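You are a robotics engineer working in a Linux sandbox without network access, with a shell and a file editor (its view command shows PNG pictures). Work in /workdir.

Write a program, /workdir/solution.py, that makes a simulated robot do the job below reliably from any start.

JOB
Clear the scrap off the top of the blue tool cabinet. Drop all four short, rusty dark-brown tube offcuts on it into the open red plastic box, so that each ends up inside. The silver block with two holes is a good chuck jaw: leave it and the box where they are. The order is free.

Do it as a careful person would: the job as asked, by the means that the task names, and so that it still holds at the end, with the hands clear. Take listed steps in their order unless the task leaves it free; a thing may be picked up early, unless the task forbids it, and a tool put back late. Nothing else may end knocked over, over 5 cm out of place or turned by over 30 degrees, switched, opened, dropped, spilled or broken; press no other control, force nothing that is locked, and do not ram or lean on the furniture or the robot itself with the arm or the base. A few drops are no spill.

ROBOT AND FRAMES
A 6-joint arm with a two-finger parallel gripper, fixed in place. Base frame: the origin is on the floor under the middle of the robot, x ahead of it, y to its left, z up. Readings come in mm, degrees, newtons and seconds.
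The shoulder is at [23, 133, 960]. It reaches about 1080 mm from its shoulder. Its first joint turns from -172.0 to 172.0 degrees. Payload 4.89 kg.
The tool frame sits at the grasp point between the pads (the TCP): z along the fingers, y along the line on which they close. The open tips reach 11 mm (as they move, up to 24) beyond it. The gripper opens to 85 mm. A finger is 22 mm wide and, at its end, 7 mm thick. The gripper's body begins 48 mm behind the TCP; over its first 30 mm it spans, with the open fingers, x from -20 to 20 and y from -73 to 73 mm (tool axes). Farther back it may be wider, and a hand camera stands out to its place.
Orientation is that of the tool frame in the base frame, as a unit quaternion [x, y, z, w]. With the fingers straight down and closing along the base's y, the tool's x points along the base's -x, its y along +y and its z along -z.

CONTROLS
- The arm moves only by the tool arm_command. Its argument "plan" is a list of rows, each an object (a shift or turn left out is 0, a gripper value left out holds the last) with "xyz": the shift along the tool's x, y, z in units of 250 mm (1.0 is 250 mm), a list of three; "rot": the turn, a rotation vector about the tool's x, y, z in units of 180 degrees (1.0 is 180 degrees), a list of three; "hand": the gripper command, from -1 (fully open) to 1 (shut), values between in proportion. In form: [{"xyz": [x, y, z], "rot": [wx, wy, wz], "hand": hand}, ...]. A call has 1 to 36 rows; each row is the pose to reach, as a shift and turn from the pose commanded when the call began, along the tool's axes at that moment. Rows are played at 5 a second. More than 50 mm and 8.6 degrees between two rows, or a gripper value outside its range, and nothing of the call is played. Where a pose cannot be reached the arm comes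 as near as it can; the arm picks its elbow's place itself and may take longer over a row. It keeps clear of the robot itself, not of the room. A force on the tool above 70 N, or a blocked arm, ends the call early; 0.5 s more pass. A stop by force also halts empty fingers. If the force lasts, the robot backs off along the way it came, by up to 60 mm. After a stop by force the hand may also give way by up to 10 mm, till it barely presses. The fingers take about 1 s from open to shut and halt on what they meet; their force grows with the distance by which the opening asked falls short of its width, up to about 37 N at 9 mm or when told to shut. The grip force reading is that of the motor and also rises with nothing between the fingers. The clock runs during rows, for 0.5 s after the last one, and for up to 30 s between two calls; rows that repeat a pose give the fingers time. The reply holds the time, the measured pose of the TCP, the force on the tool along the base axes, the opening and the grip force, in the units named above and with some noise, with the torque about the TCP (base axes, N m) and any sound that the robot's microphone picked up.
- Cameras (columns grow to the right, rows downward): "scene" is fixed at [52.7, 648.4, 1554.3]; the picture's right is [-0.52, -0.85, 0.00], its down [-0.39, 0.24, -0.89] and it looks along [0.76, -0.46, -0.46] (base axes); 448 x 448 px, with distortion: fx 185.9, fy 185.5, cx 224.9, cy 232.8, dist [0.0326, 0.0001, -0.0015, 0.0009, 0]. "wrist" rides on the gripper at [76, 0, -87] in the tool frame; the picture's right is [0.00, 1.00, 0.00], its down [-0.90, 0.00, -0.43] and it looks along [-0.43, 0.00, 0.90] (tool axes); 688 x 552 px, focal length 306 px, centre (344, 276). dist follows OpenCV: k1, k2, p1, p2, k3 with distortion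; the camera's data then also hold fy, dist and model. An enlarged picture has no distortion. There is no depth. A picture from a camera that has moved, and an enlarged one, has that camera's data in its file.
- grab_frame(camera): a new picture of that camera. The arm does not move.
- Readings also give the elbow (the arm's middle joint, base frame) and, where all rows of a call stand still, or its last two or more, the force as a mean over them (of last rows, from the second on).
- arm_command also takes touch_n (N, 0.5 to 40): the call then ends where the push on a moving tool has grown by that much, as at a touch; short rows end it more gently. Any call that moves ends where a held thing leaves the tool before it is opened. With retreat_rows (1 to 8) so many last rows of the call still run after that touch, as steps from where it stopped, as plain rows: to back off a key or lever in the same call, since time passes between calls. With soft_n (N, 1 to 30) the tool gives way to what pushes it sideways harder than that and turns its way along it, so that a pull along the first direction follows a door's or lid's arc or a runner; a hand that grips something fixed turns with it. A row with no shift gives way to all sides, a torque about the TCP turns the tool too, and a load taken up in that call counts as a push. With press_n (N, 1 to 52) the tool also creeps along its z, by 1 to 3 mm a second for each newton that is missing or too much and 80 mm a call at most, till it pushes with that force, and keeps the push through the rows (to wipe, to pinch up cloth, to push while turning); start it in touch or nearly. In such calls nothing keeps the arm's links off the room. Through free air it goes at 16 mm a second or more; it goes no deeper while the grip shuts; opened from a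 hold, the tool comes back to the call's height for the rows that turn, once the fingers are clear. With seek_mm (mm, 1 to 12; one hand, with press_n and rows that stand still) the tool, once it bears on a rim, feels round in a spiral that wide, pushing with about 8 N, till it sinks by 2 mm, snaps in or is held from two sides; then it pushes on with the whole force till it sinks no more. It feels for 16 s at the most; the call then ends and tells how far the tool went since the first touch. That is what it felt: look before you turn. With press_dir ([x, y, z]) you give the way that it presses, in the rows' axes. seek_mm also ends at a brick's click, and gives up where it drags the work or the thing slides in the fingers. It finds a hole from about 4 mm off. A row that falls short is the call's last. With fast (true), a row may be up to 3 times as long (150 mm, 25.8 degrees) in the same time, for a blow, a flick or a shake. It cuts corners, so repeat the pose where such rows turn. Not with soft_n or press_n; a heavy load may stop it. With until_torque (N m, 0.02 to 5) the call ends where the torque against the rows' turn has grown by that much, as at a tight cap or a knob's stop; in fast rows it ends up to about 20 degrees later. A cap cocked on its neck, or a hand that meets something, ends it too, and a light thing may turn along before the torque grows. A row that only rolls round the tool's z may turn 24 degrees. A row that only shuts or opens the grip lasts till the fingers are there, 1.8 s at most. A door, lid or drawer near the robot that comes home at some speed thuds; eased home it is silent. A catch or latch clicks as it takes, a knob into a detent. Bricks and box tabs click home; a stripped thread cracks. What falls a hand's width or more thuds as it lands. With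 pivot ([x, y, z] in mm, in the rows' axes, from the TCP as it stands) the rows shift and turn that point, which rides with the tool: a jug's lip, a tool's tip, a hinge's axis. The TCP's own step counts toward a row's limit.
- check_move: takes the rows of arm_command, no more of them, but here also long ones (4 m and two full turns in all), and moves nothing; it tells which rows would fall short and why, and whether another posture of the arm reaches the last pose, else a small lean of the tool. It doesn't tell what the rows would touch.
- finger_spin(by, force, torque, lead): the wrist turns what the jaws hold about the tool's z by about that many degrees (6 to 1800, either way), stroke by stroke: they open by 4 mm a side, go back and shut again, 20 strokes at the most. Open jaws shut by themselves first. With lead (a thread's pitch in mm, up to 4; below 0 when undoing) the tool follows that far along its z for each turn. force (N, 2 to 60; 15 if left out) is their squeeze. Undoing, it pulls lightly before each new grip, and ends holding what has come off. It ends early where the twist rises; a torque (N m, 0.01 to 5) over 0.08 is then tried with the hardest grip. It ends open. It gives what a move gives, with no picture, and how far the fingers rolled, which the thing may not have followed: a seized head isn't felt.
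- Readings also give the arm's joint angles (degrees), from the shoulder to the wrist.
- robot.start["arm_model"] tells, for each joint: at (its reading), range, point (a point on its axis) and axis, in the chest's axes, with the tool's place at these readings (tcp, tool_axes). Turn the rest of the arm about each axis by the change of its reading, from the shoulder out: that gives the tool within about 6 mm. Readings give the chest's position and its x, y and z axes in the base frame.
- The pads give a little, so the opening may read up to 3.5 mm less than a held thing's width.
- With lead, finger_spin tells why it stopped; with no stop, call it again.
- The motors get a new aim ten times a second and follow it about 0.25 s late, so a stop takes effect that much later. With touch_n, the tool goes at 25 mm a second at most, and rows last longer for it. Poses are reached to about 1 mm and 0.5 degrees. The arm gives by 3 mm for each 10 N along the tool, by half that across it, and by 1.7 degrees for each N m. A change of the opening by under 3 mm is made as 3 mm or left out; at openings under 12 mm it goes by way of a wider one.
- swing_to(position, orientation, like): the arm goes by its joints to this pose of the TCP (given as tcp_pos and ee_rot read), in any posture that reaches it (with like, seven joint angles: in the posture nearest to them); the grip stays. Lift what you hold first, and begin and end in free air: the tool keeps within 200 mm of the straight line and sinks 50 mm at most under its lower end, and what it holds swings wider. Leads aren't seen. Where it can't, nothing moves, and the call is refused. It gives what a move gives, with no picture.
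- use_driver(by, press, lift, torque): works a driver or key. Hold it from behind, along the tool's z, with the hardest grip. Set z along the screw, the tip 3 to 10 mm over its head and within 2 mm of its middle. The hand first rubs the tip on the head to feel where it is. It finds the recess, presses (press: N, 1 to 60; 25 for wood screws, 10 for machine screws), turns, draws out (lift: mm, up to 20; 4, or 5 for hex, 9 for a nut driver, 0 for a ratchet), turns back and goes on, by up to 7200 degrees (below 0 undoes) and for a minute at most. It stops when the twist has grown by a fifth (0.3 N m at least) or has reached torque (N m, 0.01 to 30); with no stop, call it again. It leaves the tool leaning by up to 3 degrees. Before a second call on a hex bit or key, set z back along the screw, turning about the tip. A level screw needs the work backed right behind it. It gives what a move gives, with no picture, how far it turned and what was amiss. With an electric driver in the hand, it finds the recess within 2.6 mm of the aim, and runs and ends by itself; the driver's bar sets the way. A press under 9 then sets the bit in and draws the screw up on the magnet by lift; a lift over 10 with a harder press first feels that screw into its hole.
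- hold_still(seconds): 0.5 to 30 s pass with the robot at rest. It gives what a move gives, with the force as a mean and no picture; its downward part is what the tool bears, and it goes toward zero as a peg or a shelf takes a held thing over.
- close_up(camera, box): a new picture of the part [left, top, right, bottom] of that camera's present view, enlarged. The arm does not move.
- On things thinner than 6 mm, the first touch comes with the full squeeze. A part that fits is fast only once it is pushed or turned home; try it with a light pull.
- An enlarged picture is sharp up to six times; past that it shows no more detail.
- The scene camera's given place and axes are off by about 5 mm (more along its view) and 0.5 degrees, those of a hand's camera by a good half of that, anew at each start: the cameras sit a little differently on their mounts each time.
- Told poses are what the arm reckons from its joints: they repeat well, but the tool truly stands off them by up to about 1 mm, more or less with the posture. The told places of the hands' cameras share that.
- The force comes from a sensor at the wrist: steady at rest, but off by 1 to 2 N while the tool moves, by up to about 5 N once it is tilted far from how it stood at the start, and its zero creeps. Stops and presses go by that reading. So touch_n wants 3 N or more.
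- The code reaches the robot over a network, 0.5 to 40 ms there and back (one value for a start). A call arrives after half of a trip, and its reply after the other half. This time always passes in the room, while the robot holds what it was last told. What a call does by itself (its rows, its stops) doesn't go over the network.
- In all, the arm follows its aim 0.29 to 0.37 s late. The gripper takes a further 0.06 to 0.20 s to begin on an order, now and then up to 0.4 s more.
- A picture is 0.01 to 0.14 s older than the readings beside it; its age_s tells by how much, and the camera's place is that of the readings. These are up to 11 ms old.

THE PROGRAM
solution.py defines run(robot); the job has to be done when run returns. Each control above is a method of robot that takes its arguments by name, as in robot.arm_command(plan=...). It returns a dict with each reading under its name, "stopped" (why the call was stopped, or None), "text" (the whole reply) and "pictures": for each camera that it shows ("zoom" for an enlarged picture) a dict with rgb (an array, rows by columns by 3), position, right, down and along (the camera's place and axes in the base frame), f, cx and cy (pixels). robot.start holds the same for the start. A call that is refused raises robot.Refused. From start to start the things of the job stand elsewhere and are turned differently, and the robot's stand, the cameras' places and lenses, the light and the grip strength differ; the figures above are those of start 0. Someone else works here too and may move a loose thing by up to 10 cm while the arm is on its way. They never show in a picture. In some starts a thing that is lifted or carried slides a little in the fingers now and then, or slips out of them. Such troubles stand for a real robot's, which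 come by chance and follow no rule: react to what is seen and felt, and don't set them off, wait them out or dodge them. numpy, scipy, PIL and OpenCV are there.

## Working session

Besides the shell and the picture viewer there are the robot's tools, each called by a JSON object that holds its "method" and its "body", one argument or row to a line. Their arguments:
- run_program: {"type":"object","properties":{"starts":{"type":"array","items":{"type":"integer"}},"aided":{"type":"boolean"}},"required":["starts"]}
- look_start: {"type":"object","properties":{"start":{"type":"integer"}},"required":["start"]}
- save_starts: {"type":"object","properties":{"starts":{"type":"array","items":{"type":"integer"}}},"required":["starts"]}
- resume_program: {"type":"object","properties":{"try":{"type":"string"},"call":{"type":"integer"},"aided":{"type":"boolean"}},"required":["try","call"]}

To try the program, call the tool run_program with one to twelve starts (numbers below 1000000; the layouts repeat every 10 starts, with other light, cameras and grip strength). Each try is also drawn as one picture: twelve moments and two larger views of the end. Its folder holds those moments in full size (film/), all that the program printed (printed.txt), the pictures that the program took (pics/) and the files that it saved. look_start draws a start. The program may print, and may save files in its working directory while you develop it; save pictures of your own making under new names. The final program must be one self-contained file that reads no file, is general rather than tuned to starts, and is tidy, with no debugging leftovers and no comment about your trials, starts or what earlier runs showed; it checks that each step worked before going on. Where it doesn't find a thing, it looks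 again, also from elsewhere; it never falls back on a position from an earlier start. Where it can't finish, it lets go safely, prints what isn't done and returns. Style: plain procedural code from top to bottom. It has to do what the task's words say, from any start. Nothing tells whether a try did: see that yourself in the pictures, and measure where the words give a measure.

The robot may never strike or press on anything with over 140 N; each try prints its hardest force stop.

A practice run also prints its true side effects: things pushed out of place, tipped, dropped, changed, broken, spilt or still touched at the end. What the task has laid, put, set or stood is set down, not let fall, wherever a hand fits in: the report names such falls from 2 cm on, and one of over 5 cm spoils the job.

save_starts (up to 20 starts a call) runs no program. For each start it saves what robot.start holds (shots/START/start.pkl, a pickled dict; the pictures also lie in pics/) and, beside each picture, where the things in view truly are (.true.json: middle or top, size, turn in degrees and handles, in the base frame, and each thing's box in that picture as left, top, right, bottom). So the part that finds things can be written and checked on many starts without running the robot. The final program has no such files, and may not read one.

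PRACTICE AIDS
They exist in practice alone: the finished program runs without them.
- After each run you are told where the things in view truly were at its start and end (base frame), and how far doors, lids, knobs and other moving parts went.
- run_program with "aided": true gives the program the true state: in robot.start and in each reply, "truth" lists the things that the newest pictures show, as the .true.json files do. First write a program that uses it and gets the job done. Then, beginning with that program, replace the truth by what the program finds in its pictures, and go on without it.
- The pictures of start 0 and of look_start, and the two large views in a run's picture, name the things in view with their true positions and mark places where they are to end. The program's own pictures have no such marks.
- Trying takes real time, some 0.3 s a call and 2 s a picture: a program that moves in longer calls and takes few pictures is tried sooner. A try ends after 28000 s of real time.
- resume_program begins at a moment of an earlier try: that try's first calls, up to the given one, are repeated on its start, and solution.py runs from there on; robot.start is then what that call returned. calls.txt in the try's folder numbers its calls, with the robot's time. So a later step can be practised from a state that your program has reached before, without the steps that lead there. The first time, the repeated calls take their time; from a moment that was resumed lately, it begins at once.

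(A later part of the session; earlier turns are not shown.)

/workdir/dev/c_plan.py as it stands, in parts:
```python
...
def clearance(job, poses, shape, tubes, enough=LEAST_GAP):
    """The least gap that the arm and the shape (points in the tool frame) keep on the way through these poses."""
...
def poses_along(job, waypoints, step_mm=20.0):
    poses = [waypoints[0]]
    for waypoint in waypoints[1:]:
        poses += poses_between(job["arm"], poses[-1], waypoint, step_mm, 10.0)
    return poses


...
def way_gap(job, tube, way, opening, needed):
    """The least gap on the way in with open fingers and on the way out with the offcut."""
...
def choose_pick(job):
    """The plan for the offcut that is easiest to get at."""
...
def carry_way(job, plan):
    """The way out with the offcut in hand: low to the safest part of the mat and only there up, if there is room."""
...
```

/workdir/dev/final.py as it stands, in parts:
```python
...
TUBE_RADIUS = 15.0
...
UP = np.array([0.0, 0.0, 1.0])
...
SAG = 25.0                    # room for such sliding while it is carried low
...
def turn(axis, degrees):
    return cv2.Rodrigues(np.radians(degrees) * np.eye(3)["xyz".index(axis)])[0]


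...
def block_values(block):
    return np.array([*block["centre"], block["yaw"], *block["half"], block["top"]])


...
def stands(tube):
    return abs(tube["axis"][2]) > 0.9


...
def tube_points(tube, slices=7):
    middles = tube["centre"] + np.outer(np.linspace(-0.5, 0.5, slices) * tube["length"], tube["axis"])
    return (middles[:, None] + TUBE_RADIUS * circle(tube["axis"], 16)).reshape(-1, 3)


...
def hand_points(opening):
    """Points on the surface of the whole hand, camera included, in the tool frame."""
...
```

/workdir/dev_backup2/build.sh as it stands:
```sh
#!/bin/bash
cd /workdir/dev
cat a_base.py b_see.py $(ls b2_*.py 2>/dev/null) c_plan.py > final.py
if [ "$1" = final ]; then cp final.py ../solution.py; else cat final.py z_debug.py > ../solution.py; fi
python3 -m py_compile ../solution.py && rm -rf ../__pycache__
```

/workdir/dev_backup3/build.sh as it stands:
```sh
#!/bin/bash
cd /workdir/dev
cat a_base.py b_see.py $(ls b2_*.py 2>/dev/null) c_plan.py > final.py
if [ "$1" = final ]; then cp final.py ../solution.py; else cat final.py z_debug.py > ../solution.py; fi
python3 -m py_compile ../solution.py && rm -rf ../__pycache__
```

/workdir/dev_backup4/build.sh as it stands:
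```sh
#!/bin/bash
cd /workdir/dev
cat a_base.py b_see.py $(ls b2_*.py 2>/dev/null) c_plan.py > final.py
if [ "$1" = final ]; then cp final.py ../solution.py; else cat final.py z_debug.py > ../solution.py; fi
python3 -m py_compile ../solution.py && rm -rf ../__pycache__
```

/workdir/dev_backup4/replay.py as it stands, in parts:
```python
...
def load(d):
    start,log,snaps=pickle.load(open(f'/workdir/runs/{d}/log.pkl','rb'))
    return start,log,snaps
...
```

{"method": "run_program", "body": {
  "starts": [39,19,9,69,79,89]
}}

```text
start 39: the program ran to its end; ended at 279 s after 58 calls; force stops 0; side effects: none; picture: runs/038_start39/film.png
truly, at the start (base frame, mm): rusty offcut middle [885.0, -228.0, 985.0], turned -98.0 degrees; scrap box middle [650.0, -256.0, 1045.0], turned -177.0 degrees; rusty offcut middle [707.0, 6.0, 989.0], turned -58.0 degrees; rusty offcut middle [664.0, 129.0, 1005.0], turned -20.0 degrees; rusty offcut middle [549.0, 141.0, 997.0], turned 94.0 degrees
truly, at the end (base frame, mm): rusty offcut middle [812.0, -125.0, 975.0], turned 172.0 degrees; scrap box middle [650.0, -256.0, 1045.0], turned -177.0 degrees; rusty offcut middle [707.0, 6.0, 989.0], turned -58.0 degrees; rusty offcut middle [664.0, 129.0, 1005.0], turned -20.0 degrees; rusty offcut middle [549.0, 141.0, 997.0], turned 94.0 degrees; soft chuck jaw middle [700.0, 74.0, 980.0], turned 0.0 degrees
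truly, parts that move: top tool cabinet drawer slides from 0 (shut) to 375 (open) mm: 0 at the start, 0 to 0 on the way, 0 at the end; second tool cabinet drawer slides from 0 (shut) to 375 (open) mm: 0 at the start, 0 to 0 on the way, 0 at the end; third tool cabinet drawer slides from 0 (shut) to 375 (open) mm: 0 at the start, 0 to 0 on the way, 0 at the end
at
at L[ 845.8 -235.1  975. ]L51@10
search None
push (array([ 855.7, -275.5,  989.4]), array([844.3, -85.8, 989.4]))
at L[ 811.7 -125.4  975. ]L50@83
search None
push None
at L[ 811.3 -129.5  975. ]L56@84
search None
push None
at L[ 812.  -124.2  975. ]L48@85
search None
push None
Not done: 0 of 4 offcuts seen in the box, 4 on the cabinet.

start 19: the program ran to its end; ended at 129 s after 36 calls; force stops 0; side effects: none; picture: runs/038_start19/film.png
truly, at the start (base frame, mm): scrap box middle [650.0, -256.0, 1045.0], turned -177.0 degrees; rusty offcut middle [707.0, 6.0, 989.0], turned -58.0 degrees; rusty offcut middle [664.0, 129.0, 1005.0], turned -20.0 degrees; rusty offcut middle [549.0, 141.0, 997.0], turned 94.0 degrees
truly, at the end (base frame, mm): rusty offcut middle [675.0, -227.0, 979.0], turned -44.0 degrees; scrap box middle [650.0, -256.0, 1045.0], turned -177.0 degrees; rusty offcut middle [707.0, 6.0, 989.0], turned -58.0 degrees; rusty offcut middle [664.0, 129.0, 1005.0], turned -20.0 degrees; rusty offcut middle [549.0, 141.0, 997.0], turned 94.0 degrees; soft chuck jaw middle [700.0, 74.0, 980.0], turned 0.0 degrees
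truly, parts that move: top tool cabinet drawer slides from 0 (shut) to 375 (open) mm: 0 at the start, 0 to 0 on the way, 0 at the end; second tool cabinet drawer slides from 0 (shut) to 375 (open) mm: 0 at the start, 0 to 0 on the way, 0 at the end; third tool cabinet drawer slides from 0 (shut) to 375 (open) mm: 0 at the start, 0 to 0 on the way, 0 at the end; fourth tool cabinet drawer slides from 0 (shut) to 375 (open) mm: 0 at the start, 0 to 0 on the way, 0 at the end
at
at L[ 882.3 -246.1  976. ]L53@38
search 6.0
slot offcut in box after 1 drops and 0 pushes
Done: all 1 offcuts are in the box.

start 9: the program ran to its end; ended at 180 s after 39 calls; force stops 0; side effects: none; picture: runs/038_start9/film.png
truly, at the start (base frame, mm): rusty offcut middle [885.0, -228.0, 985.0], turned -98.0 degrees; scrap box middle [650.0, -256.0, 1045.0], turned -177.0 degrees; rusty offcut middle [707.0, 6.0, 989.0], turned -58.0 degrees; rusty offcut middle [664.0, 129.0, 1005.0], turned -20.0 degrees; rusty offcut middle [549.0, 141.0, 997.0], turned 94.0 degrees
truly, at the end (base frame, mm): rusty offcut middle [830.0, -243.0, 975.0], turned 173.0 degrees; scrap box middle [650.0, -256.0, 1045.0], turned -177.0 degrees; rusty offcut middle [707.0, 6.0, 989.0], turned -58.0 degrees; rusty offcut middle [664.0, 129.0, 1005.0], turned -20.0 degrees; rusty offcut middle [549.0, 141.0, 997.0], turned 94.0 degrees; soft chuck jaw middle [700.0, 74.0, 980.0], turned 0.0 degrees
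truly, parts that move: top tool cabinet drawer slides from 0 (shut) to 375 (open) mm: 0 at the start, 0 to 0 on the way, 0 at the end; second tool cabinet drawer slides from 0 (shut) to 375 (open) mm: 0 at the start, 0 to 0 on the way, 0 at the end; third tool cabinet drawer slides from 0 (shut) to 375 (open) mm: 0 at the start, 0 to 0 on the way, 0 at the end
at
at L[ 828.4 -240.5  979. ]L51@83
search None
push None
at L[ 829.  -241.1  979. ]L51@83
search None
push None
at L[ 828.5 -240.7  979. ]L51@83
search None
push None
Not done: 0 of 4 offcuts seen in the box, 4 on the cabinet.

start 69: the program ran to its end; ended at 181 s after 39 calls; force stops 0; side effects: none; picture: runs/038_start69/film.png
truly, at the start (base frame, mm): rusty offcut middle [885.0, -228.0, 985.0], turned -98.0 degrees; scrap box middle [650.0, -256.0, 1045.0], turned -177.0 degrees; rusty offcut middle [707.0, 6.0, 989.0], turned -58.0 degrees; rusty offcut middle [664.0, 129.0, 1005.0], turned -20.0 degrees; rusty offcut middle [549.0, 141.0, 997.0], turned 94.0 degrees
truly, at the end (base frame, mm): rusty offcut middle [819.0, -116.0, 975.0], turned -72.0 degrees; scrap box middle [650.0, -256.0, 1045.0], turned -177.0 degrees; rusty offcut middle [707.0, 6.0, 989.0], turned -58.0 degrees; rusty offcut middle [664.0, 129.0, 1005.0], turned -20.0 degrees; rusty offcut middle [549.0, 141.0, 997.0], turned 94.0 degrees; soft chuck jaw middle [700.0, 74.0, 980.0], turned 0.0 degrees
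truly, parts that move: top tool cabinet drawer slides from 0 (shut) to 375 (open) mm: 0 at the start, 0 to 0 on the way, 0 at the end; second tool cabinet drawer slides from 0 (shut) to 375 (open) mm: 0 at the start, 0 to 0 on the way, 0 at the end; third tool cabinet drawer slides from 0 (shut) to 375 (open) mm: 0 at the start, 0 to 0 on the way, 0 at the end
at
at L[ 822.5 -115.9  977. ]L42@16
search None
push None
at L[ 822.6 -116.   977. ]L43@15
search None
push None
at L[ 823. -116.  977.]L41@16
search None
push None
Not done: 0 of 4 offcuts seen in the box, 4 on the cabinet.

start 79: the program ran to its end; ended at 221 s after 52 calls; force stops 0; side effects: none; picture: runs/038_start79/film.png
truly, at the start (base frame, mm): rusty offcut middle [885.0, -228.0, 985.0], turned -98.0 degrees; scrap box middle [650.0, -256.0, 1045.0], turned -177.0 degrees; rusty offcut middle [707.0, 6.0, 989.0], turned -58.0 degrees; rusty offcut middle [664.0, 129.0, 1005.0], turned -20.0 degrees; rusty offcut middle [549.0, 141.0, 997.0], turned 94.0 degrees
truly, at the end (base frame, mm): rusty offcut middle [829.0, -276.0, 975.0], turned -175.0 degrees; scrap box middle [650.0, -256.0, 1045.0], turned -177.0 degrees; rusty offcut middle [707.0, 6.0, 989.0], turned -58.0 degrees; rusty offcut middle [664.0, 129.0, 1005.0], turned -20.0 degrees; rusty offcut middle [549.0, 141.0, 997.0], turned 94.0 degrees; soft chuck jaw middle [700.0, 74.0, 980.0], turned 0.0 degrees
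truly, parts that move: top tool cabinet drawer slides from 0 (shut) to 375 (open) mm: 0 at the start, 0 to 0 on the way, 0 at the end; second tool cabinet drawer slides from 0 (shut) to 375 (open) mm: 0 at the start, 0 to 0 on the way, 0 at the end; third tool cabinet drawer slides from 0 (shut) to 375 (open) mm: 0 at the start, 0 to 0 on the way, 0 at the end
at
at
#26 [887.0, -226.9, 1106.8] w=0.0  the held thing left the too
at L[ 829.1 -278.4  977. ]L45@93
search None
push None
at L[ 829.1 -278.2  977. ]L50@93
search None
push None
at L[ 829.2 -278.9  977. ]L47@93
search None
push None
Not done: 0 of 4 offcuts seen in the box, 4 on the cabinet.

start 89: the program ran to its end; ended at 171 s after 63 calls; force stops 0; side effects: none; picture: runs/038_start89/film.png
truly, at the start (base frame, mm): rusty offcut middle [885.0, -228.0, 985.0], turned -98.0 degrees; scrap box middle [650.0, -256.0, 1045.0], turned -177.0 degrees; rusty offcut middle [707.0, 6.0, 989.0], turned -58.0 degrees; rusty offcut middle [664.0, 129.0, 1005.0], turned -20.0 degrees; rusty offcut middle [549.0, 141.0, 997.0], turned 94.0 degrees
truly, at the end (base frame, mm): rusty offcut middle [687.0, -189.0, 979.0], turned 178.0 degrees; scrap box middle [650.0, -256.0, 1045.0], turned -177.0 degrees; rusty offcut middle [707.0, 6.0, 989.0], turned -58.0 degrees; rusty offcut middle [664.0, 129.0, 1005.0], turned -20.0 degrees; rusty offcut middle [549.0, 141.0, 997.0], turned 94.0 degrees; soft chuck jaw middle [700.0, 74.0, 980.0], turned 0.0 degrees
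truly, parts that move: top tool cabinet drawer slides from 0 (shut) to 375 (open) mm: 0 at the start, 0 to 0 on the way, 0 at the end; second tool cabinet drawer slides from 0 (shut) to 375 (open) mm: 0 at the start, 0 to 0 on the way, 0 at the end; third tool cabinet drawer slides from 0 (shut) to 375 (open) mm: 0 at the start, 0 to 0 on the way, 0 at the end; fourth tool cabinet drawer slides from 0 (shut) to 375 (open) mm: 0 at the start, 0 to 0 on the way, 0 at the end
at
at
at L[ 905.4 -137.5  975. ]L50@73
#40 [863.1, -153.4, 1217.4] w=0.0 : the held thing left the to
at L[894.9 -65.6 975. ]L51@88
slot offcut in box after 2 drops and 0 pushes
Done: all 1 offcuts are in the box.
```

```bash
cd /workdir/dev; sed -n 285,385p c_plan.py; grep take_stock ../runs/038_start39/log.txt | tail -1; cat t50.py
```

```text
        gap = min(gap, clearance(job, poses, hand_points(2 * TUBE_RADIUS), others, needed))
    if gap > needed:
        load = (tube_points(tube) - way[0][0]) @ way[0][1]
        passing = [room_distance(job, position + load @ axes.T, others).min() for position, axes in poses]
        gap = gap if min(passing) > passing[0] - 0.5 else min(gap, *passing)
    return gap


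def plan_pick(job, tube, to_beat):
    """The grip and way out with the widest gap for their cost, if that beats the given score."""
    best = None
    for cost, grip, opening in grip_options(job, tube):
        discount = np.exp(-cost / GOOD_GAP)
        needed = max(LEAST_GAP, 1.03 * to_beat / discount)
        if needed >= GOOD_GAP:
            break
        widest = min(GOOD_GAP, clearance(job, [grip], hand_points(opening), other_tubes(job, tube), needed))
        if widest <= needed:
            continue
        for way in usual_ways(job, tube, grip):
            gap = min(widest, way_gap(job, tube, way, opening, needed))
            if gap > needed:
                needed, to_beat = gap + 0.3, gap * discount
                best = {"score": to_beat, "tube": tube, "opening": opening, "way": way}
            if needed >= widest:
                break
    return best


def any_grip(job, tube, yaw, tilt, roll, place, back):
    """The grip with these angles, at a place from -1 to 1 along the offcut; None if the tips stay too high."""
    if stands(tube):
        return standing_grip(tube, yaw, tilt, 0.6 * roll, 19 + 11 * place, back)
    square = 180 * round(yaw / 180)
    axes = tool_axes(heading(tube["axis"]) + square + (yaw - square) / 9, tilt, roll)
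    middle = tube["centre"] + place * (tube["length"] / 2 - 7) * tube["axis"]
    depth = tip_depth(job, middle, axes, (2 * TUBE_RADIUS, NARROW_OPENING))
    return (middle + (depth - fingertip(2 * TUBE_RADIUS)) * axes[:, 2], axes) if depth > 1.5 else None


def maximise(job, gap, bounds):
    """The widest gap within the bounds and the values that give it; after a failed attempt it searches anew."""
    found = differential_evolution(lambda values: -gap(values), bounds, popsize=5, maxiter=26, tol=0.02,
                                   seed=len(job["failed"]), polish=False)
    return -found.fun, found.x.tolist()


def search_pick(job, tube, to_beat):
    """For a spot too tight for the usual grips: search freely for a grip that fits, then for its way out."""
    def way(low, high):
        grip = any_grip(job, tube, *low[:5])
        first = grip and UP + low[5] * (grip[1][:, 2] / grip[1][2, 2] - UP)
        return grip and way_out(job, tube, grip, first, UP + [*high[:2], 0], high[2:])

    def low_gap(values):
        poses = way(values, np.zeros(5))
        if poses is None:
            return -1000.0
        return clearance(job, poses_along(job, poses[:2], 30), hand_points(NARROW_OPENING), all_tubes(job), -10)

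    needed = max(LEAST_GAP, 2 * to_beat)
    sectors = [[(yaw, yaw + 45), (-60, 60), (-26, 26), (-1, 1), (0, 20), (0, 1)] for yaw in range(-180, 180, 45)]
    for gap, low in sorted([maximise(job, low_gap, bounds) for bounds in sectors], reverse=True)[:3]:
        if gap > needed:
            gap, high = maximise(job, lambda values: way_gap(job, tube, way(low, values), NARROW_OPENING, 0),
                                 [(-1.5, 1.5)] * 2 + [(-30, 30)] * 3)
            if gap > needed:
                return {"score": gap / 2, "tube": tube, "opening": NARROW_OPENING, "way": way(low, high)}
    return None


def choose_pick(job):
    """The plan for the offcut that is easiest to get at."""
    best, score = None, 0.0
    for planner, tube in itertools.product((plan_pick, search_pick), job["on_top"]):
        if planner is plan_pick or score < POOR_SCORE:
            best = planner(job, tube, score) or best
            score = best["score"] if best else 0.0
    return best


def fall_risk(job, tube, start, end):
    """How readily an offcut that slipped on these stretches would bounce off the cabinet: high up, at an edge, over steel."""
    points = np.linspace(start, end, 8)
    below = points * [1, 1, 0] + (job["cabinet"]["top"] + TUBE_RADIUS) * UP
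    steel = [tube_distance(other, below) for other in other_tubes(job, tube)]
    if job["jaw"]:
        steel.append(footprint_distance(job["jaw"], below))
    edge = footprint_distance(job["cabinet"], below).clip(None, 0)
    danger = np.exp(-(edge / 110) ** 2) + sum(0.5 * np.exp(-(distance.clip(0) / 40) ** 2) for distance in steel)
    return (danger * (points[..., 2] - tube["centre"][2]) ** 1.5).mean(0) * np.linalg.norm(end - start, axis=-1)


def carry_way(job, plan):
    """The way out with the offcut in hand: low to the safest part of the mat and only there up, if there is room."""
    tube, box, (grip, (above, axes), (top, _)) = plan["tube"], job["box"], plan["way"]
    corners = np.vstack([mat_spots(job) * [1, 1, 0] + (above[2] + climb) * UP for climb in (15, 45, 75)] + [top])
    tops = corners * [1, 1, 0] + top[2] * UP
    rims = from_block_frame(box, in_block_frame(box, tops).clip(-box["half"], box["half"]), top[2])
    risks = sum(fall_risk(job, tube, start, end) for start, end in ((above, corners), (corners, tops), (tops, rims)))
    sagging = (np.vstack([tube_points(tube), tube_points(tube) - SAG * UP]) - grip[0]) @ axes
take_stock (1.4s) top S[706.3   5.9 989.9]L60 S[ 663.4  128.5 1005.8]L92 S[548.5 140.6 997.7]L75 L[ 811.4 -126.4  975. ]L52@83 | in  | cab [ 709.4 -151.1  218.3  329.1] box [ 649.8 -256.6    3.4  149.1  199.7 1131.1] jaw [698.8  73.4]
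__name__='x'
import sys
exec(open('replay.py').read().replace('final.py',sys.argv[1]))
start,log,snaps=load('027_start2009')
job=dict(snaps[-2][1]); job['failed']=[]; top=job['cabinet']['top']
for x,y,h,L in [(865,-185,-3,50),(865,-185,45,50),(865,-185,-45,50),(865,-185,90,50),(885,-230,90,50),(875,-300,0,50),(850,-250,20,50),(825,-200,93,50),(860,-150,70,90),(875,-260,110,50)]:
    tube=make_tube([x,y,top+15],turn('z',h)[:,0],L); job['on_top']=[tube]
    t=time.time(); p=plan_pick(job,tube,0); t1=time.time()-t
    t=time.time(); path=plan_push(job,0)
    print(x,y,h,L,'pick',p and round(p['score'],1),f'{t1:.1f}s push',path and (path[0][0],path[3][0],path[5][0],path[1][1][:,2].round(2).tolist(),round(heading(path[1][1][:,1])-90),round(clearance(job,poses_along(job,path,30),hand_points(0),[],0),1)),f'{time.time()-t:.1f}s',flush=True)
```

View /workdir/runs/038_start39/film.png

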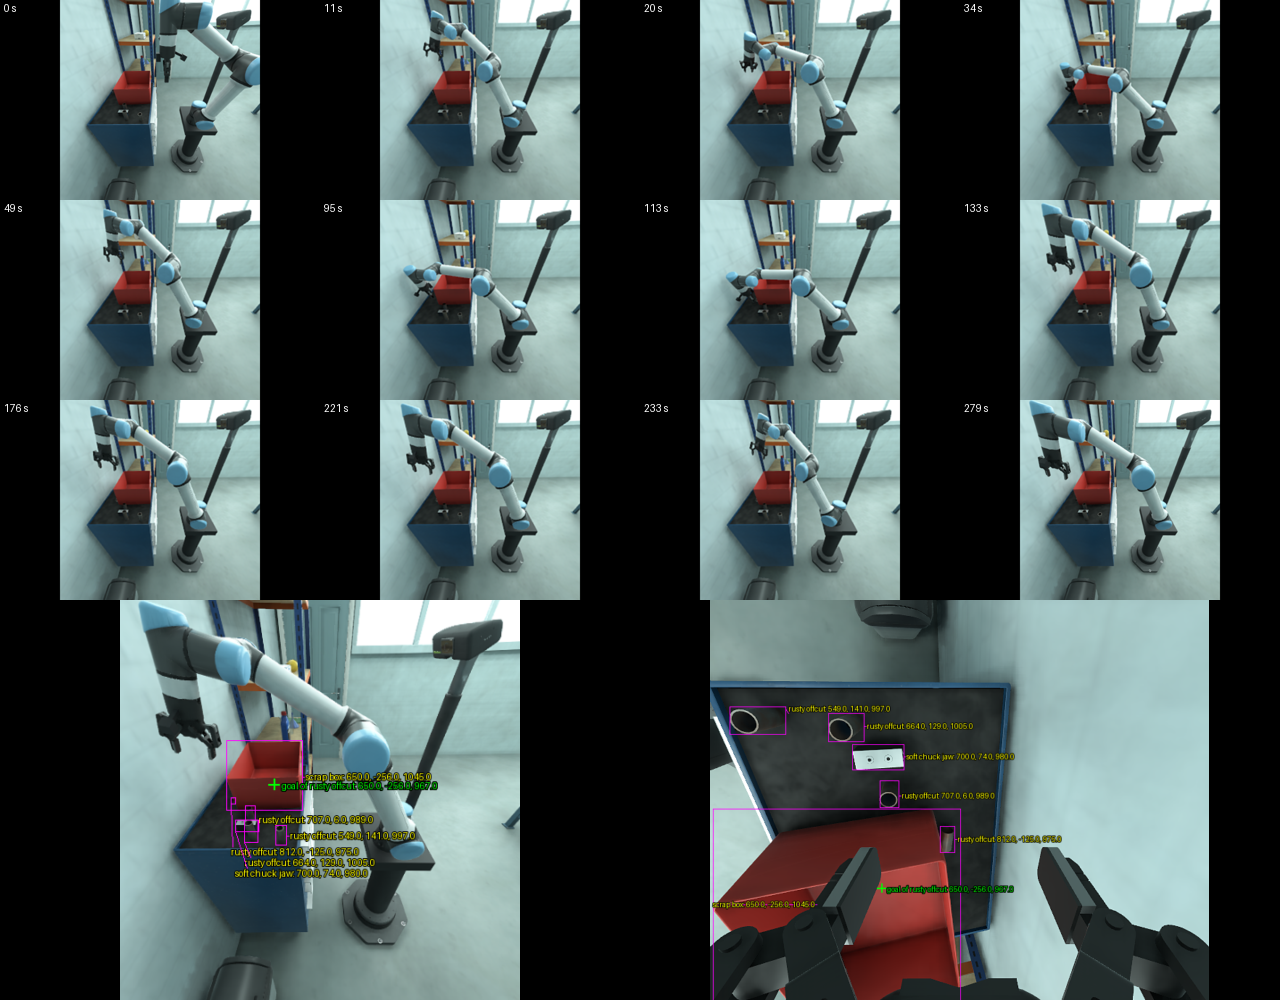

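```bash
cd /workdir/dev; cat replay.py; sed -n 385,392p c_plan.py; cat > t60.py <<'EOF'
__name__='x'
import sys
exec(open('replay.py').read())
for run in ('038_start39','038_start9','038_start69','038_start79'):
    start,log,snaps=load(run)
    job=dict(snaps[0][1]) 
    for n,s in snaps:
        if len(s['on_top'])==4 and all(stands(t) for t in s['on_top']): job=dict(s); break
    job['failed']=[]
    tube=max(job['on_top'],key=lambda t:t['centre'][0]-t['centre'][1])
    job['on_top']=[tube]
    p=choose_pick(job)
    print(run,'base',job['arm']['base'],'tube',tube['centre'],tube['length'],'score',round(p['score'],1),'gap',round(way_gap(job,tube,p['way'],p['opening'],0),1),'z',p['way'][0][1][:,2].round(2),'y',p['way'][0][1][:,1].round(2))
    print('  way',[w[0] for w in p['way']])
    w=carry_way(job,p); print('  carry',[x[0] for x in w])
    grip,(above,axes),top=p['way']
    sagging = (np.vstack([tube_points(tube), tube_points(tube) - SAG * UP]) - grip[0]) @ axes
    for name,shape in (('open',np.vstack([hand_points(p["opening"]), hand_points(2 * TUBE_RADIUS), sagging])),('shut',np.vstack([hand_points(2 * TUBE_RADIUS), sagging]))):
        for goal in ((875,0),(860,50),(840,100)):
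            for climb in (15,45):
                c=np.array([*goal,above[2]+climb])
                print('   ',name,goal,climb,round(clearance(job,poses_along(job,[(above,axes),(c,axes),(c*[1,1,0]+top[0][2]*UP,axes)]),shape,[],-50),1),end=';')
        print()
EOF
python3 t60.py
```

```text
"""helpers: rebuild views from a run's log.pkl"""
exec(open('/workdir/dev/final.py').read())
import pickle, glob, time
np.set_printoptions(precision=1,suppress=True,linewidth=200)
class Fake:
    def grab_frame(self,camera): return self.r
def load(d):
    start,log,snaps=pickle.load(open(f'/workdir/runs/{d}/log.pkl','rb'))
    return start,log,snaps
def views_of(d,mount=None,upto=None,only=None):
    start,log,snaps=load(d)
    job={'robot':Fake(),'mount':np.zeros(6) if mount is None else mount,'reading':start,'arm':arm_geometry(start),'jaw':None,'lifted':0,'on_top':[],'in_box':[]}
    views=[]
    for k,(name,kw,r) in enumerate(log,1):
        if name=='grab_frame':
            if only and k not in only: continue
            job['robot'].r=r; v=look(job); v['call']=k; v['reading']=job['reading']; views.append(v)
            if upto and len(views)>=upto: break
        elif 'tcp_pos' in r: job['reading']=r
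    return job,views,snaps
def save(name,ims,cols=3):
    ims=[np.clip(i,0,255).astype(np.uint8) for i in ims]
    while len(ims)%cols: ims.append(np.zeros_like(ims[0]))
    cv2.imwrite('/workdir/pics/'+name+'.png',np.vstack([np.hstack(ims[k:k+cols]) for k in range(0,len(ims),cols)])[:,:,::-1])
    sagging = (np.vstack([tube_points(tube), tube_points(tube) - SAG * UP]) - grip[0]) @ axes
    shape = np.vstack([hand_points(plan["opening"]), hand_points(2 * TUBE_RADIUS), sagging])
    for k in np.argsort(risks)[:np.sum(risks < 0.9 * risks[-1])]:
        way = [(position, axes) for position in (above, corners[k], tops[k])]
        if clearance(job, poses_along(job, way), shape, other_tubes(job, tube), GOOD_GAP) >= GOOD_GAP:
            return [grip] + way
    return plan["way"]

038_start39 base [ 60.1   0.  959.9] tube [ 882.8 -228.   986.6] 53.11340066586433 score 5.1 gap 6.1 z [ 0.1 -0.1 -1. ] y [0.8 0.6 0. ]
  way [array([ 882.8, -228. ,  991. ]), array([ 882.8, -228. , 1047.1]), array([ 857.2, -220.9, 1224.1])]
  carry [array([ 882.8, -228. ,  991. ]), array([ 882.8, -228. , 1047.1]), array([ 857.2, -220.9, 1224.1])]
    open (875, 0) 15 -35.0;    open (875, 0) 45 -35.0;    open (860, 50) 15 -25.8;    open (860, 50) 45 -25.8;    open (840, 100) 15 -15.4;    open (840, 100) 45 -15.4;
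    shut (875, 0) 15 -35.0;    shut (875, 0) 45 -35.0;    shut (860, 50) 15 -25.8;    shut (860, 50) 45 -25.8;    shut (840, 100) 15 -15.4;    shut (840, 100) 45 -15.4;
038_start9 base [ 60.   -0.1 960.1] tube [ 883.5 -226.8  988.7] 49.49624857278525 score 6.0 gap 7.5 z [ 0.2 -0.2 -1. ] y [0.8 0.6 0. ]
  way [array([ 883.5, -226.8,  995. ]), array([ 883.5, -226.8, 1047.5]), array([ 883.5, -226.8, 1225.3])]
  carry [array([ 883.5, -226.8,  995. ]), array([ 883.5, -226.8, 1047.5]), array([ 883.5, -226.8, 1225.3])]
    open (875, 0) 15 -13.3;    open (875, 0) 45 -13.3;    open (860, 50) 15 -5.9;    open (860, 50) 45 -5.9;    open (840, 100) 15 -3.0;    open (840, 100) 45 -2.0;
    shut (875, 0) 15 -13.3;    shut (875, 0) 45 -13.3;    shut (860, 50) 15 -5.9;    shut (860, 50) 45 -5.9;    shut (840, 100) 15 -2.0;    shut (840, 100) 45 -0.1;
038_start69 base [ 59.9  -0.1 960. ] tube [ 883.2 -228.9  987.2] 50.34558370670538 score 5.2 gap 6.6 z [ 0.2 -0.2 -1. ] y [0.8 0.6 0. ]
  way [array([ 883.2, -228.9,  993. ]), array([ 883.2, -228.9, 1046.3]), array([ 883.2, -228.9, 1224.7])]
  carry [array([ 883.2, -228.9,  993. ]), array([ 883.2, -228.9, 1046.3]), array([ 883.2, -228.9, 1224.7])]
    open (875, 0) 15 -13.7;    open (875, 0) 45 -13.7;    open (860, 50) 15 -6.3;    open (860, 50) 45 -6.3;    open (840, 100) 15 -2.9;    open (840, 100) 45 -2.4;
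    shut (875, 0) 15 -13.7;    shut (875, 0) 45 -13.7;    shut (860, 50) 15 -6.3;    shut (860, 50) 45 -6.3;    shut (840, 100) 15 -2.4;    shut (840, 100) 45 -0.5;
038_start79 base [ 60.   0. 960.] tube [ 884.3 -229.1  986.7] 49.42004071986844 score 5.9 gap 7.4 z [ 0.2 -0.2 -1. ] y [0.8 0.6 0. ]
  way [array([ 884.3, -229.1,  993. ]), array([ 884.3, -229.1, 1045.4]), array([ 884.3, -229.1, 1224.6])]
  carry [array([ 884.3, -229.1,  993. ]), array([ 884.3, -229.1, 1045.4]), array([ 884.3, -229.1, 1224.6])]
    open (875, 0) 15 -12.7;    open (875, 0) 45 -12.7;    open (860, 50) 15 -5.3;    open (860, 50) 45 -5.3;    open (840, 100) 15 -3.0;    open (840, 100) 45 -2.5;
    shut (875, 0) 15 -12.7;    shut (875, 0) 45 -12.7;    shut (860, 50) 15 -5.3;    shut (860, 50) 45 -5.3;    shut (840, 100) 15 -2.5;    shut (840, 100) 45 -0.6;
```

```bash
cd /workdir/dev; cat > t61.py <<'EOF'
__name__='x'
import sys
exec(open('replay.py').read())
for run in ('038_start39','038_start9','038_start79'):
    start,log,snaps=load(run)
    for n,s in snaps:
        if len(s['on_top'])==4 and all(stands(t) for t in s['on_top']): job=dict(s); break
    job['failed']=[]
    tube=max(job['on_top'],key=lambda t:t['centre'][0]-t['centre'][1])
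    job['on_top']=[tube]
    p=choose_pick(job)
    print(run,'cab',block_values(job['cabinet']),'box',block_values(job['box']),'gap',round(way_gap(job,tube,p['way'],p['opening'],0),1), 'cam side',p['way'][0][1][:,0].round(2))
    grip,(above,axes),top=p['way']
    sagging = (np.vstack([tube_points(tube), tube_points(tube) - SAG * UP]) - grip[0]) @ axes
    shape=np.vstack([hand_points(p["opening"]), hand_points(2 * TUBE_RADIUS), sagging])
    for climb in (15,45,75):
      for spin in (0,-20,20,-40,40):
        res=[]
        for x in range(790,900,10):
            c=np.array([x,0,above[2]+climb]); a=turn('z',spin)@axes
            res.append(round(clearance(job,poses_along(job,[(above,axes),(c,a),(c*[1,1,0]+top[0][2]*UP,a)]),shape,[],-50)))
        print('  climb',climb,'spin',spin,res)
EOF
python3 t61.py
```

```text
038_start39 cab [ 709.4 -151.1   -0.1  218.3  329.1  960. ] box [ 649.8 -256.6    3.4  149.1  199.7 1131.1] gap 6.1 cam side [-0.6  0.8 -0.1]
  climb 15 spin 0 [-3, -3, -3, -3, -3, -6, -15, -23, -31, -39, -47]
  climb 15 spin -20 [-3, -3, -3, -3, -9, -18, -26, -34, -42, -50, -59]
  climb 15 spin 20 [-3, -3, -3, -3, -3, -3, -6, -14, -22, -31, -39]
  climb 15 spin -40 [-3, -3, -6, -14, -22, -30, -38, -46, -54, -63, -71]
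  climb 15 spin 40 [-3, -3, -3, -3, -3, -3, -1, -9, -17, -26, -34]
  climb 45 spin 0 [-3, -3, -3, -3, -3, -6, -15, -23, -31, -39, -47]
  climb 45 spin -20 [-3, -3, -3, -1, -9, -18, -26, -34, -42, -50, -59]
  climb 45 spin 20 [-3, -3, -3, -3, -3, -2, -6, -14, -22, -31, -39]
  climb 45 spin -40 [-3, -3, -6, -14, -22, -30, -38, -46, -54, -63, -71]
  climb 45 spin 40 [-3, -3, -3, -3, -3, -3, -1, -9, -17, -26, -34]
  climb 75 spin 0 [-3, -3, -3, -3, -3, -6, -15, -23, -31, -39, -47]
  climb 75 spin -20 [-3, -3, -3, -1, -9, -18, -26, -34, -42, -50, -59]
  climb 75 spin 20 [-3, -3, -3, -3, 0, 2, -6, -14, -22, -31, -39]
  climb 75 spin -40 [-3, -3, -6, -14, -22, -30, -38, -46, -54, -63, -71]
  climb 75 spin 40 [-3, -3, -3, -2, -2, -1, -1, -9, -17, -26, -34]
038_start9 cab [ 708.4 -149.2   90.   327.   217.4  964. ] box [ 648.1 -254.     3.4  150.3  199.1 1132.3] gap 7.5 cam side [-0.6  0.8 -0.3]
  climb 15 spin 0 [-3, -3, -3, -3, -3, -3, -3, -1, -9, -17, -26]
  climb 15 spin -20 [-3, -3, -3, -3, -3, -7, -15, -23, -31, -39, -48]
  climb 15 spin 20 [-3, -3, -3, -3, -3, -3, -3, -3, -3, -1, -9]
  climb 15 spin -40 [-3, -3, -7, -15, -23, -31, -39, -47, -56, -64, -72]
  climb 15 spin 40 [-3, -3, -3, -3, -3, -3, -3, -3, -3, -3, -3]
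  climb 45 spin 0 [-3, -3, -3, -3, -3, -3, -1, -1, -9, -17, -26]
  climb 45 spin -20 [-3, -3, -3, -3, -3, -7, -15, -23, -31, -39, -48]
  climb 45 spin 20 [-3, -3, -3, -3, -3, -3, -3, -3, -2, -1, -9]
  climb 45 spin -40 [-3, -3, -7, -15, -23, -31, -39, -47, -56, -64, -72]
  climb 45 spin 40 [-3, -3, -3, -3, -3, -3, -3, -3, -3, -3, -3]
  climb 75 spin 0 [-3, -3, -3, -3, -3, 0, 4, -1, -9, -17, -26]
  climb 75 spin -20 [-3, -3, -3, -3, -3, -7, -15, -23, -31, -39, -48]
  climb 75 spin 20 [-3, -3, -3, -3, -3, -3, -3, -3, 0, -1, -9]
  climb 75 spin -40 [-3, -3, -7, -15, -23, -31, -39, -47, -56, -64, -72]
  climb 75 spin 40 [-3, -3, -3, -3, -3, -3, -3, -3, -3, -3, -1]
038_start79 cab [ 709.7 -151.2    0.1  218.6  330.4  962. ] box [ 649.7 -255.9    3.3  149.6  200.  1131.6] gap 7.4 cam side [-0.5  0.8 -0.3]
  climb 15 spin 0 [-3, -3, -3, -3, -3, -3, -3, 0, -9, -17, -25]
  climb 15 spin -20 [-3, -3, -3, -3, -3, -6, -14, -22, -31, -39, -47]
  climb 15 spin 20 [-3, -3, -3, -3, -3, -3, -3, -3, -3, 0, -8]
  climb 15 spin -40 [-3, -3, -6, -14, -22, -30, -39, -47, -55, -63, -72]
  climb 15 spin 40 [-3, -3, -3, -3, -3, -3, -3, -3, -3, -3, -3]
  climb 45 spin 0 [-3, -3, -3, -3, -3, -3, -2, 0, -9, -17, -25]
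  climb 45 spin -20 [-3, -3, -3, -3, -3, -6, -14, -22, -31, -39, -47]
  climb 45 spin 20 [-3, -3, -3, -3, -3, -3, -3, -3, -2, 1, -8]
  climb 45 spin -40 [-3, -3, -6, -14, -22, -30, -39, -47, -55, -63, -72]
  climb 45 spin 40 [-3, -3, -3, -3, -3, -3, -3, -3, -3, -3, -3]
  climb 75 spin 0 [-3, -3, -3, -3, -3, 0, 3, 0, -9, -17, -25]
  climb 75 spin -20 [-3, -3, -3, -3, -3, -6, -14, -22, -31, -39, -47]
  climb 75 spin 20 [-3, -3, -3, -3, -3, -3, -3, -3, -1, 4, -8]
  climb 75 spin -40 [-3, -3, -6, -14, -22, -30, -39, -47, -55, -63, -72]
  climb 75 spin 40 [-3, -3, -3, -3, -3, -3, -3, -3, -3, -3, -2]
```

```bash
cd /workdir/dev; ./build.sh final; cp final.py final_v039.py; cmp final.py ../solution.py && echo same; grep -n "print(\|open(\|pickle\|truth\|TODO\|imwrite" ../solution.py; grep -n "#" ../solution.py | grep -v "# -----"; python3 -m pyflakes ../solution.py 2>/dev/null; awk 'length>130' ../solution.py | wc -l; python3 - <<'EOF'
import ast,re
src=open('/workdir/solution.py').read()
t=ast.parse(src)
names=[n.name for n in t.body if isinstance(n,ast.FunctionDef)]
consts=[x.id for n in t.body if isinstance(n,ast.Assign) for tg in n.targets for x in ast.walk(tg) if isinstance(x,ast.Name)]
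print('unused',[n for n in names+consts if len(re.findall(r'\b'+n+r'\b',src))<2])
EOF
```

```text
same
1479:        print(f"The robot refused a call: {refusal}")
1483:        print("Not done: the cabinet with the red box was not found; no offcut was moved.")
1485:        print(f"Not done: {len(job['in_box'])} of {OFFCUTS} offcuts seen in the box, {len(job['on_top'])} on the cabinet.")
1487:        print(f"Done: all {OFFCUTS} offcuts are in the box.")
19:RING_RADIUS = 13.75           # middle of the bright sawn face
20:LIT_RADIUS = 13.5             # how far from its axis a lying offcut looks bright
21:TUBE_LENGTHS = (35.0, 110.0)  # shortest and longest thing that is taken for an offcut
22:NOMINAL_TOP = 960.0           # the nominal heights only seed the fits
33:SLIDE_ROOM = 62.0             # an offcut may slide down in the fingers by almost this much and still be held
34:SAG = 25.0                    # room for such sliding while it is carried low
0
unused ['run']
```

{"method": "run_program", "body": {
  "starts": [8000,8011,8022,8033,8044,8055,8066,8077,8088,8099]
}}

```text
start 8000: the program ran to its end; ended at 258 s after 87 calls; force stops 0; side effects: none; picture: runs/039_start8000/film.png
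truly, at the start (base frame, mm): rusty offcut middle [743.0, 9.0, 985.0], turned 22.0 degrees; scrap box middle [760.0, -246.0, 1045.0], turned 0.0 degrees; rusty offcut middle [576.0, 48.0, 989.0], turned -63.0 degrees; rusty offcut middle [657.0, 165.0, 1005.0], turned -90.0 degrees; rusty offcut middle [611.0, 167.0, 997.0], turned -4.0 degrees
truly, at the end (base frame, mm): rusty offcut middle [747.0, -312.0, 989.0], turned 22.0 degrees; scrap box middle [760.0, -246.0, 1045.0], turned 0.0 degrees; rusty offcut middle [827.0, -182.0, 993.0], turned -67.0 degrees; rusty offcut middle [748.0, -155.0, 1009.0], turned -90.0 degrees; rusty offcut middle [720.0, -231.0, 1001.0], turned 26.0 degrees; soft chuck jaw middle [750.0, 74.0, 980.0], turned 0.0 degrees; top tool cabinet drawer middle [661.0, -150.0, 872.0], slid to 0.0 (shut 0.0, open 375.0)
truly, parts that move: top tool cabinet drawer slides from 0 (shut) to 375 (open) mm: 0 at the start, 0 to 0 on the way, 0 at the end; second tool cabinet drawer slides from 0 (shut) to 375 (open) mm: 0 at the start, 0 to 0 on the way, 0 at the end; third tool cabinet drawer slides from 0 (shut) to 375 (open) mm: 0 at the start, 0 to 0 on the way, 0 at the end; fourth tool cabinet drawer slides from 0 (shut) to 375 (open) mm: 0 at the start, 0 to 0 on the way, 0 at the end
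Done: all 4 offcuts are in the box.

start 8011: the program ran to its end; ended at 283 s after 90 calls; force stops 0; side effects: none; picture: runs/039_start8011/film.png
truly, at the start (base frame, mm): rusty offcut middle [864.0, 208.0, 985.0], turned -98.0 degrees; scrap box middle [814.0, -230.0, 1045.0], turned 0.0 degrees; rusty offcut middle [563.0, 45.0, 989.0], turned -176.0 degrees; rusty offcut middle [939.0, 205.0, 1005.0], turned -158.0 degrees; rusty offcut middle [569.0, 128.0, 997.0], turned -8.0 degrees
truly, at the end (base frame, mm): rusty offcut middle [774.0, -188.0, 989.0], turned -38.0 degrees; scrap box middle [814.0, -230.0, 1045.0], turned 0.0 degrees; rusty offcut middle [774.0, -138.0, 993.0], turned -146.0 degrees; rusty offcut middle [832.0, -189.0, 1009.0], turned -158.0 degrees; rusty offcut middle [866.0, -134.0, 1001.0], turned -9.0 degrees
truly, parts that move: top tool cabinet drawer slides from 0 (shut) to 375 (open) mm: 0 at the start, 0 to 0 on the way, 0 at the end; second tool cabinet drawer slides from 0 (shut) to 375 (open) mm: 0 at the start, 0 to 0 on the way, 0 at the end; third tool cabinet drawer slides from 0 (shut) to 375 (open) mm: 0 at the start, 0 to 0 on the way, 0 at the end; fourth tool cabinet drawer slides from 0 (shut) to 375 (open) mm: 0 at the start, 0 to 0 on the way, 0 at the end
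Done: all 4 offcuts are in the box.

start 8022: the program ran to its end; ended at 246 s after 83 calls; force stops 0; side effects: none; picture: runs/039_start8022/film.png
truly, at the start (base frame, mm): rusty offcut middle [750.0, 137.0, 985.0], turned 172.0 degrees; scrap box middle [625.0, -280.0, 1045.0], turned 0.0 degrees; rusty offcut middle [597.0, 88.0, 989.0], turned 22.0 degrees; rusty offcut middle [834.0, -46.0, 1005.0], turned -90.0 degrees; rusty offcut middle [577.0, 159.0, 997.0], turned 73.0 degrees
truly, at the end (base frame, mm): rusty offcut middle [666.0, -189.0, 989.0], turned 175.0 degrees; scrap box middle [625.0, -280.0, 1045.0], turned 0.0 degrees; rusty offcut middle [667.0, -268.0, 993.0], turned 22.0 degrees; rusty offcut middle [695.0, -347.0, 1009.0], turned -91.0 degrees; rusty offcut middle [586.0, -188.0, 1001.0], turned 73.0 degrees
truly, parts that move: top tool cabinet drawer slides from 0 (shut) to 375 (open) mm: 0 at the start, 0 to 0 on the way, 0 at the end; second tool cabinet drawer slides from 0 (shut) to 375 (open) mm: 0 at the start, 0 to 0 on the way, 0 at the end; third tool cabinet drawer slides from 0 (shut) to 375 (open) mm: 0 at the start, 0 to 0 on the way, 0 at the end; fourth tool cabinet drawer slides from 0 (shut) to 375 (open) mm: 0 at the start, 0 to 0 on the way, 0 at the end
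Done: all 4 offcuts are in the box.

start 8033: the program ran to its end; ended at 215 s after 74 calls; force stops 0; side effects: none; picture: runs/039_start8033/film.png
truly, at the start (base frame, mm): rusty offcut middle [719.0, 156.0, 985.0], turned 99.0 degrees; scrap box middle [760.0, -241.0, 1045.0], turned 0.0 degrees; rusty offcut middle [579.0, 103.0, 989.0], turned -89.0 degrees; rusty offcut middle [959.0, 27.0, 1005.0], turned -81.0 degrees; rusty offcut middle [634.0, 65.0, 997.0], turned -8.0 degrees
truly, at the end (base frame, mm): rusty offcut middle [720.0, -305.0, 989.0], turned 158.0 degrees; scrap box middle [760.0, -241.0, 1045.0], turned 0.0 degrees; rusty offcut middle [744.0, -253.0, 993.0], turned -86.0 degrees; rusty offcut middle [853.0, -148.0, 1009.0], turned -84.0 degrees; rusty offcut middle [747.0, -149.0, 1001.0], turned -8.0 degrees; soft chuck jaw middle [750.0, 79.0, 980.0], turned 0.0 degrees
truly, parts that move: top tool cabinet drawer slides from 0 (shut) to 375 (open) mm: 0 at the start, 0 to 0 on the way, 0 at the end; second tool cabinet drawer slides from 0 (shut) to 375 (open) mm: 0 at the start, 0 to 0 on the way, 0 at the end; third tool cabinet drawer slides from 0 (shut) to 375 (open) mm: 0 at the start, 0 to 0 on the way, 0 at the end; fourth tool cabinet drawer slides from 0 (shut) to 375 (open) mm: 0 at the start, 0 to 0 on the way, 0 at the end
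Done: all 4 offcuts are in the box.

start 8044: the program ran to its end; ended at 246 s after 83 calls; force stops 0; side effects: none; picture: runs/039_start8044/film.png
truly, at the start (base frame, mm): rusty offcut middle [753.0, -43.0, 985.0], turned -91.0 degrees; scrap box middle [632.0, -282.0, 1045.0], turned 180.0 degrees; rusty offcut middle [553.0, -51.0, 989.0], turned 175.0 degrees; rusty offcut middle [811.0, -11.0, 1005.0], turned -161.0 degrees; rusty offcut middle [509.0, 18.0, 997.0], turned -110.0 degrees
truly, at the end (base frame, mm): rusty offcut middle [672.0, -375.0, 989.0], turned -120.0 degrees; scrap box middle [632.0, -282.0, 1045.0], turned 180.0 degrees; rusty offcut middle [582.0, -375.0, 993.0], turned 81.0 degrees; rusty offcut middle [672.0, -294.0, 1009.0], turned -159.0 degrees; rusty offcut middle [645.0, -191.0, 1001.0], turned -110.0 degrees; soft chuck jaw middle [586.0, 40.0, 980.0], turned 0.0 degrees; top tool cabinet drawer middle [561.0, -150.0, 872.0], slid to 0.0 (shut 0.0, open 375.0)
truly, parts that move: top tool cabinet drawer slides from 0 (shut) to 375 (open) mm: 0 at the start, 0 to 0 on the way, 0 at the end; second tool cabinet drawer slides from 0 (shut) to 375 (open) mm: 0 at the start, 0 to 0 on the way, 0 at the end; third tool cabinet drawer slides from 0 (shut) to 375 (open) mm: 0 at the start, 0 to 0 on the way, 0 at the end; fourth tool cabinet drawer slides from 0 (shut) to 375 (open) mm: 0 at the start, 0 to 0 on the way, 0 at the end
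Done: all 4 offcuts are in the box.

start 8055: the program ran to its end; ended at 218 s after 74 calls; force stops 0; side effects: none; picture: runs/039_start8055/film.png
truly, at the start (base frame, mm): rusty offcut middle [797.0, 187.0, 985.0], turned -66.0 degrees; scrap box middle [747.0, -230.0, 1045.0], turned 0.0 degrees; rusty offcut middle [544.0, 163.0, 989.0], turned -117.0 degrees; rusty offcut middle [717.0, 143.0, 1005.0], turned -119.0 degrees; rusty offcut middle [621.0, 50.0, 997.0], turned 3.0 degrees
truly, at the end (base frame, mm): rusty offcut middle [706.0, -294.0, 989.0], turned -6.0 degrees; scrap box middle [747.0, -230.0, 1045.0], turned 0.0 degrees; rusty offcut middle [733.0, -244.0, 993.0], turned -117.0 degrees; rusty offcut middle [734.0, -191.0, 1009.0], turned -119.0 degrees; rusty offcut middle [734.0, -138.0, 1001.0], turned 3.0 degrees; soft chuck jaw middle [737.0, 90.0, 980.0], turned 0.0 degrees; top tool cabinet drawer middle [611.0, -100.0, 872.0], slid to 0.0 (shut 0.0, open 375.0)
truly, parts that move: top tool cabinet drawer slides from 0 (shut) to 375 (open) mm: 0 at the start, 0 to 0 on the way, 0 at the end; second tool cabinet drawer slides from 0 (shut) to 375 (open) mm: 0 at the start, 0 to 0 on the way, 0 at the end; third tool cabinet drawer slides from 0 (shut) to 375 (open) mm: 0 at the start, 0 to 0 on the way, 0 at the end; fourth tool cabinet drawer slides from 0 (shut) to 375 (open) mm: 0 at the start, 0 to 0 on the way, 0 at the end
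Done: all 4 offcuts are in the box.

start 8066: the program ran to its end; ended at 206 s after 74 calls; force stops 0; side effects: none; picture: runs/039_start8066/film.png
truly, at the start (base frame, mm): rusty offcut middle [797.0, 150.0, 985.0], turned 16.0 degrees; scrap box middle [753.0, -241.0, 1045.0], turned -180.0 degrees; rusty offcut middle [546.0, -105.0, 989.0], turned 45.0 degrees; rusty offcut middle [690.0, -4.0, 1005.0], turned -175.0 degrees; rusty offcut middle [526.0, -17.0, 997.0], turned 31.0 degrees
truly, at the end (base frame, mm): rusty offcut middle [739.0, -252.0, 989.0], turned 16.0 degrees; scrap box middle [753.0, -241.0, 1045.0], turned -180.0 degrees; rusty offcut middle [815.0, -148.0, 993.0], turned 45.0 degrees; rusty offcut middle [713.0, -305.0, 1009.0], turned -175.0 degrees; rusty offcut middle [738.0, -149.0, 1001.0], turned 32.0 degrees
truly, parts that move: top tool cabinet drawer slides from 0 (shut) to 375 (open) mm: 0 at the start, 0 to 0 on the way, 0 at the end; second tool cabinet drawer slides from 0 (shut) to 375 (open) mm: 0 at the start, 0 to 0 on the way, 0 at the end; third tool cabinet drawer slides from 0 (shut) to 375 (open) mm: 0 at the start, 0 to 0 on the way, 0 at the end; fourth tool cabinet drawer slides from 0 (shut) to 375 (open) mm: 0 at the start, 0 to 0 on the way, 0 at the end
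Done: all 4 offcuts are in the box.

start 8077: the program ran to its end; ended at 220 s after 72 calls; force stops 0; side effects: none; picture: runs/039_start8077/film.png
truly, at the start (base frame, mm): rusty offcut middle [714.0, -19.0, 985.0], turned 45.0 degrees; scrap box middle [826.0, -330.0, 1045.0], turned 0.0 degrees; rusty offcut middle [563.0, -283.0, 989.0], turned 144.0 degrees; rusty offcut middle [801.0, -66.0, 1005.0], turned -156.0 degrees; rusty offcut middle [589.0, 8.0, 997.0], turned 166.0 degrees
truly, at the end (base frame, mm): rusty offcut middle [793.0, -326.0, 989.0], turned -14.0 degrees; scrap box middle [826.0, -330.0, 1045.0], turned 0.0 degrees; rusty offcut middle [758.0, -239.0, 993.0], turned -7.0 degrees; rusty offcut middle [822.0, -383.0, 1009.0], turned -155.0 degrees; rusty offcut middle [851.0, -239.0, 1001.0], turned 166.0 degrees; soft chuck jaw middle [816.0, -10.0, 980.0], turned 0.0 degrees
truly, parts that move: top tool cabinet drawer slides from 0 (shut) to 375 (open) mm: 0 at the start, 0 to 0 on the way, 0 at the end; second tool cabinet drawer slides from 0 (shut) to 375 (open) mm: 0 at the start, 0 to 0 on the way, 0 at the end; third tool cabinet drawer slides from 0 (shut) to 375 (open) mm: 0 at the start, 0 to 0 on the way, 0 at the end; fourth tool cabinet drawer slides from 0 (shut) to 375 (open) mm: 0 at the start, 0 to 0 on the way, 0 at the end
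Done: all 4 offcuts are in the box.

start 8088: the program ran to its end; ended at 230 s after 79 calls; force stops 0; side effects: none; picture: runs/039_start8088/film.png
truly, at the start (base frame, mm): rusty offcut middle [780.0, -88.0, 985.0], turned -26.0 degrees; scrap box middle [705.0, -293.0, 1045.0], turned -87.0 degrees; rusty offcut middle [625.0, 74.0, 989.0], turned -156.0 degrees; rusty offcut middle [891.0, -27.0, 1005.0], turned -49.0 degrees; rusty offcut middle [626.0, -2.0, 997.0], turned -63.0 degrees
truly, at the end (base frame, mm): rusty offcut middle [585.0, -260.0, 989.0], turned -116.0 degrees; scrap box middle [705.0, -293.0, 1045.0], turned -87.0 degrees; rusty offcut middle [642.0, -337.0, 993.0], turned -155.0 degrees; rusty offcut middle [767.0, -252.0, 1009.0], turned -49.0 degrees; rusty offcut middle [689.0, -256.0, 1001.0], turned -63.0 degrees
truly, parts that move: top tool cabinet drawer slides from 0 (shut) to 375 (open) mm: 0 at the start, 0 to 0 on the way, 0 at the end; second tool cabinet drawer slides from 0 (shut) to 375 (open) mm: 0 at the start, 0 to 0 on the way, 0 at the end; third tool cabinet drawer slides from 0 (shut) to 375 (open) mm: 0 at the start, 0 to 0 on the way, 0 at the end; fourth tool cabinet drawer slides from 0 (shut) to 375 (open) mm: 0 at the start, 0 to 0 on the way, 0 at the end
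Done: all 4 offcuts are in the box.

start 8099: the program ran to its end; ended at 270 s after 87 calls; force stops 0; side effects: none; picture: runs/039_start8099/film.png
truly, at the start (base frame, mm): rusty offcut middle [885.0, -228.0, 985.0], turned -98.0 degrees; scrap box middle [650.0, -256.0, 1045.0], turned -177.0 degrees; rusty offcut middle [707.0, 6.0, 989.0], turned -58.0 degrees; rusty offcut middle [664.0, 129.0, 1005.0], turned -20.0 degrees; rusty offcut middle [549.0, 141.0, 997.0], turned 94.0 degrees
truly, at the end (base frame, mm): rusty offcut middle [698.0, -374.0, 989.0], turned -157.0 degrees; scrap box middle [650.0, -256.0, 1045.0], turned -177.0 degrees; rusty offcut middle [613.0, -324.0, 993.0], turned -58.0 degrees; rusty offcut middle [663.0, -243.0, 1009.0], turned -23.0 degrees; rusty offcut middle [635.0, -192.0, 1001.0], turned 102.0 degrees
truly, parts that move: top tool cabinet drawer slides from 0 (shut) to 375 (open) mm: 0 at the start, 0 to 0 on the way, 0 at the end; second tool cabinet drawer slides from 0 (shut) to 375 (open) mm: 0 at the start, 0 to 0 on the way, 0 at the end; third tool cabinet drawer slides from 0 (shut) to 375 (open) mm: 0 at the start, 0 to 0 on the way, 0 at the end; fourth tool cabinet drawer slides from 0 (shut) to 375 (open) mm: 0 at the start, 0 to 0 on the way, 0 at the end
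Done: all 4 offcuts are in the box.
```

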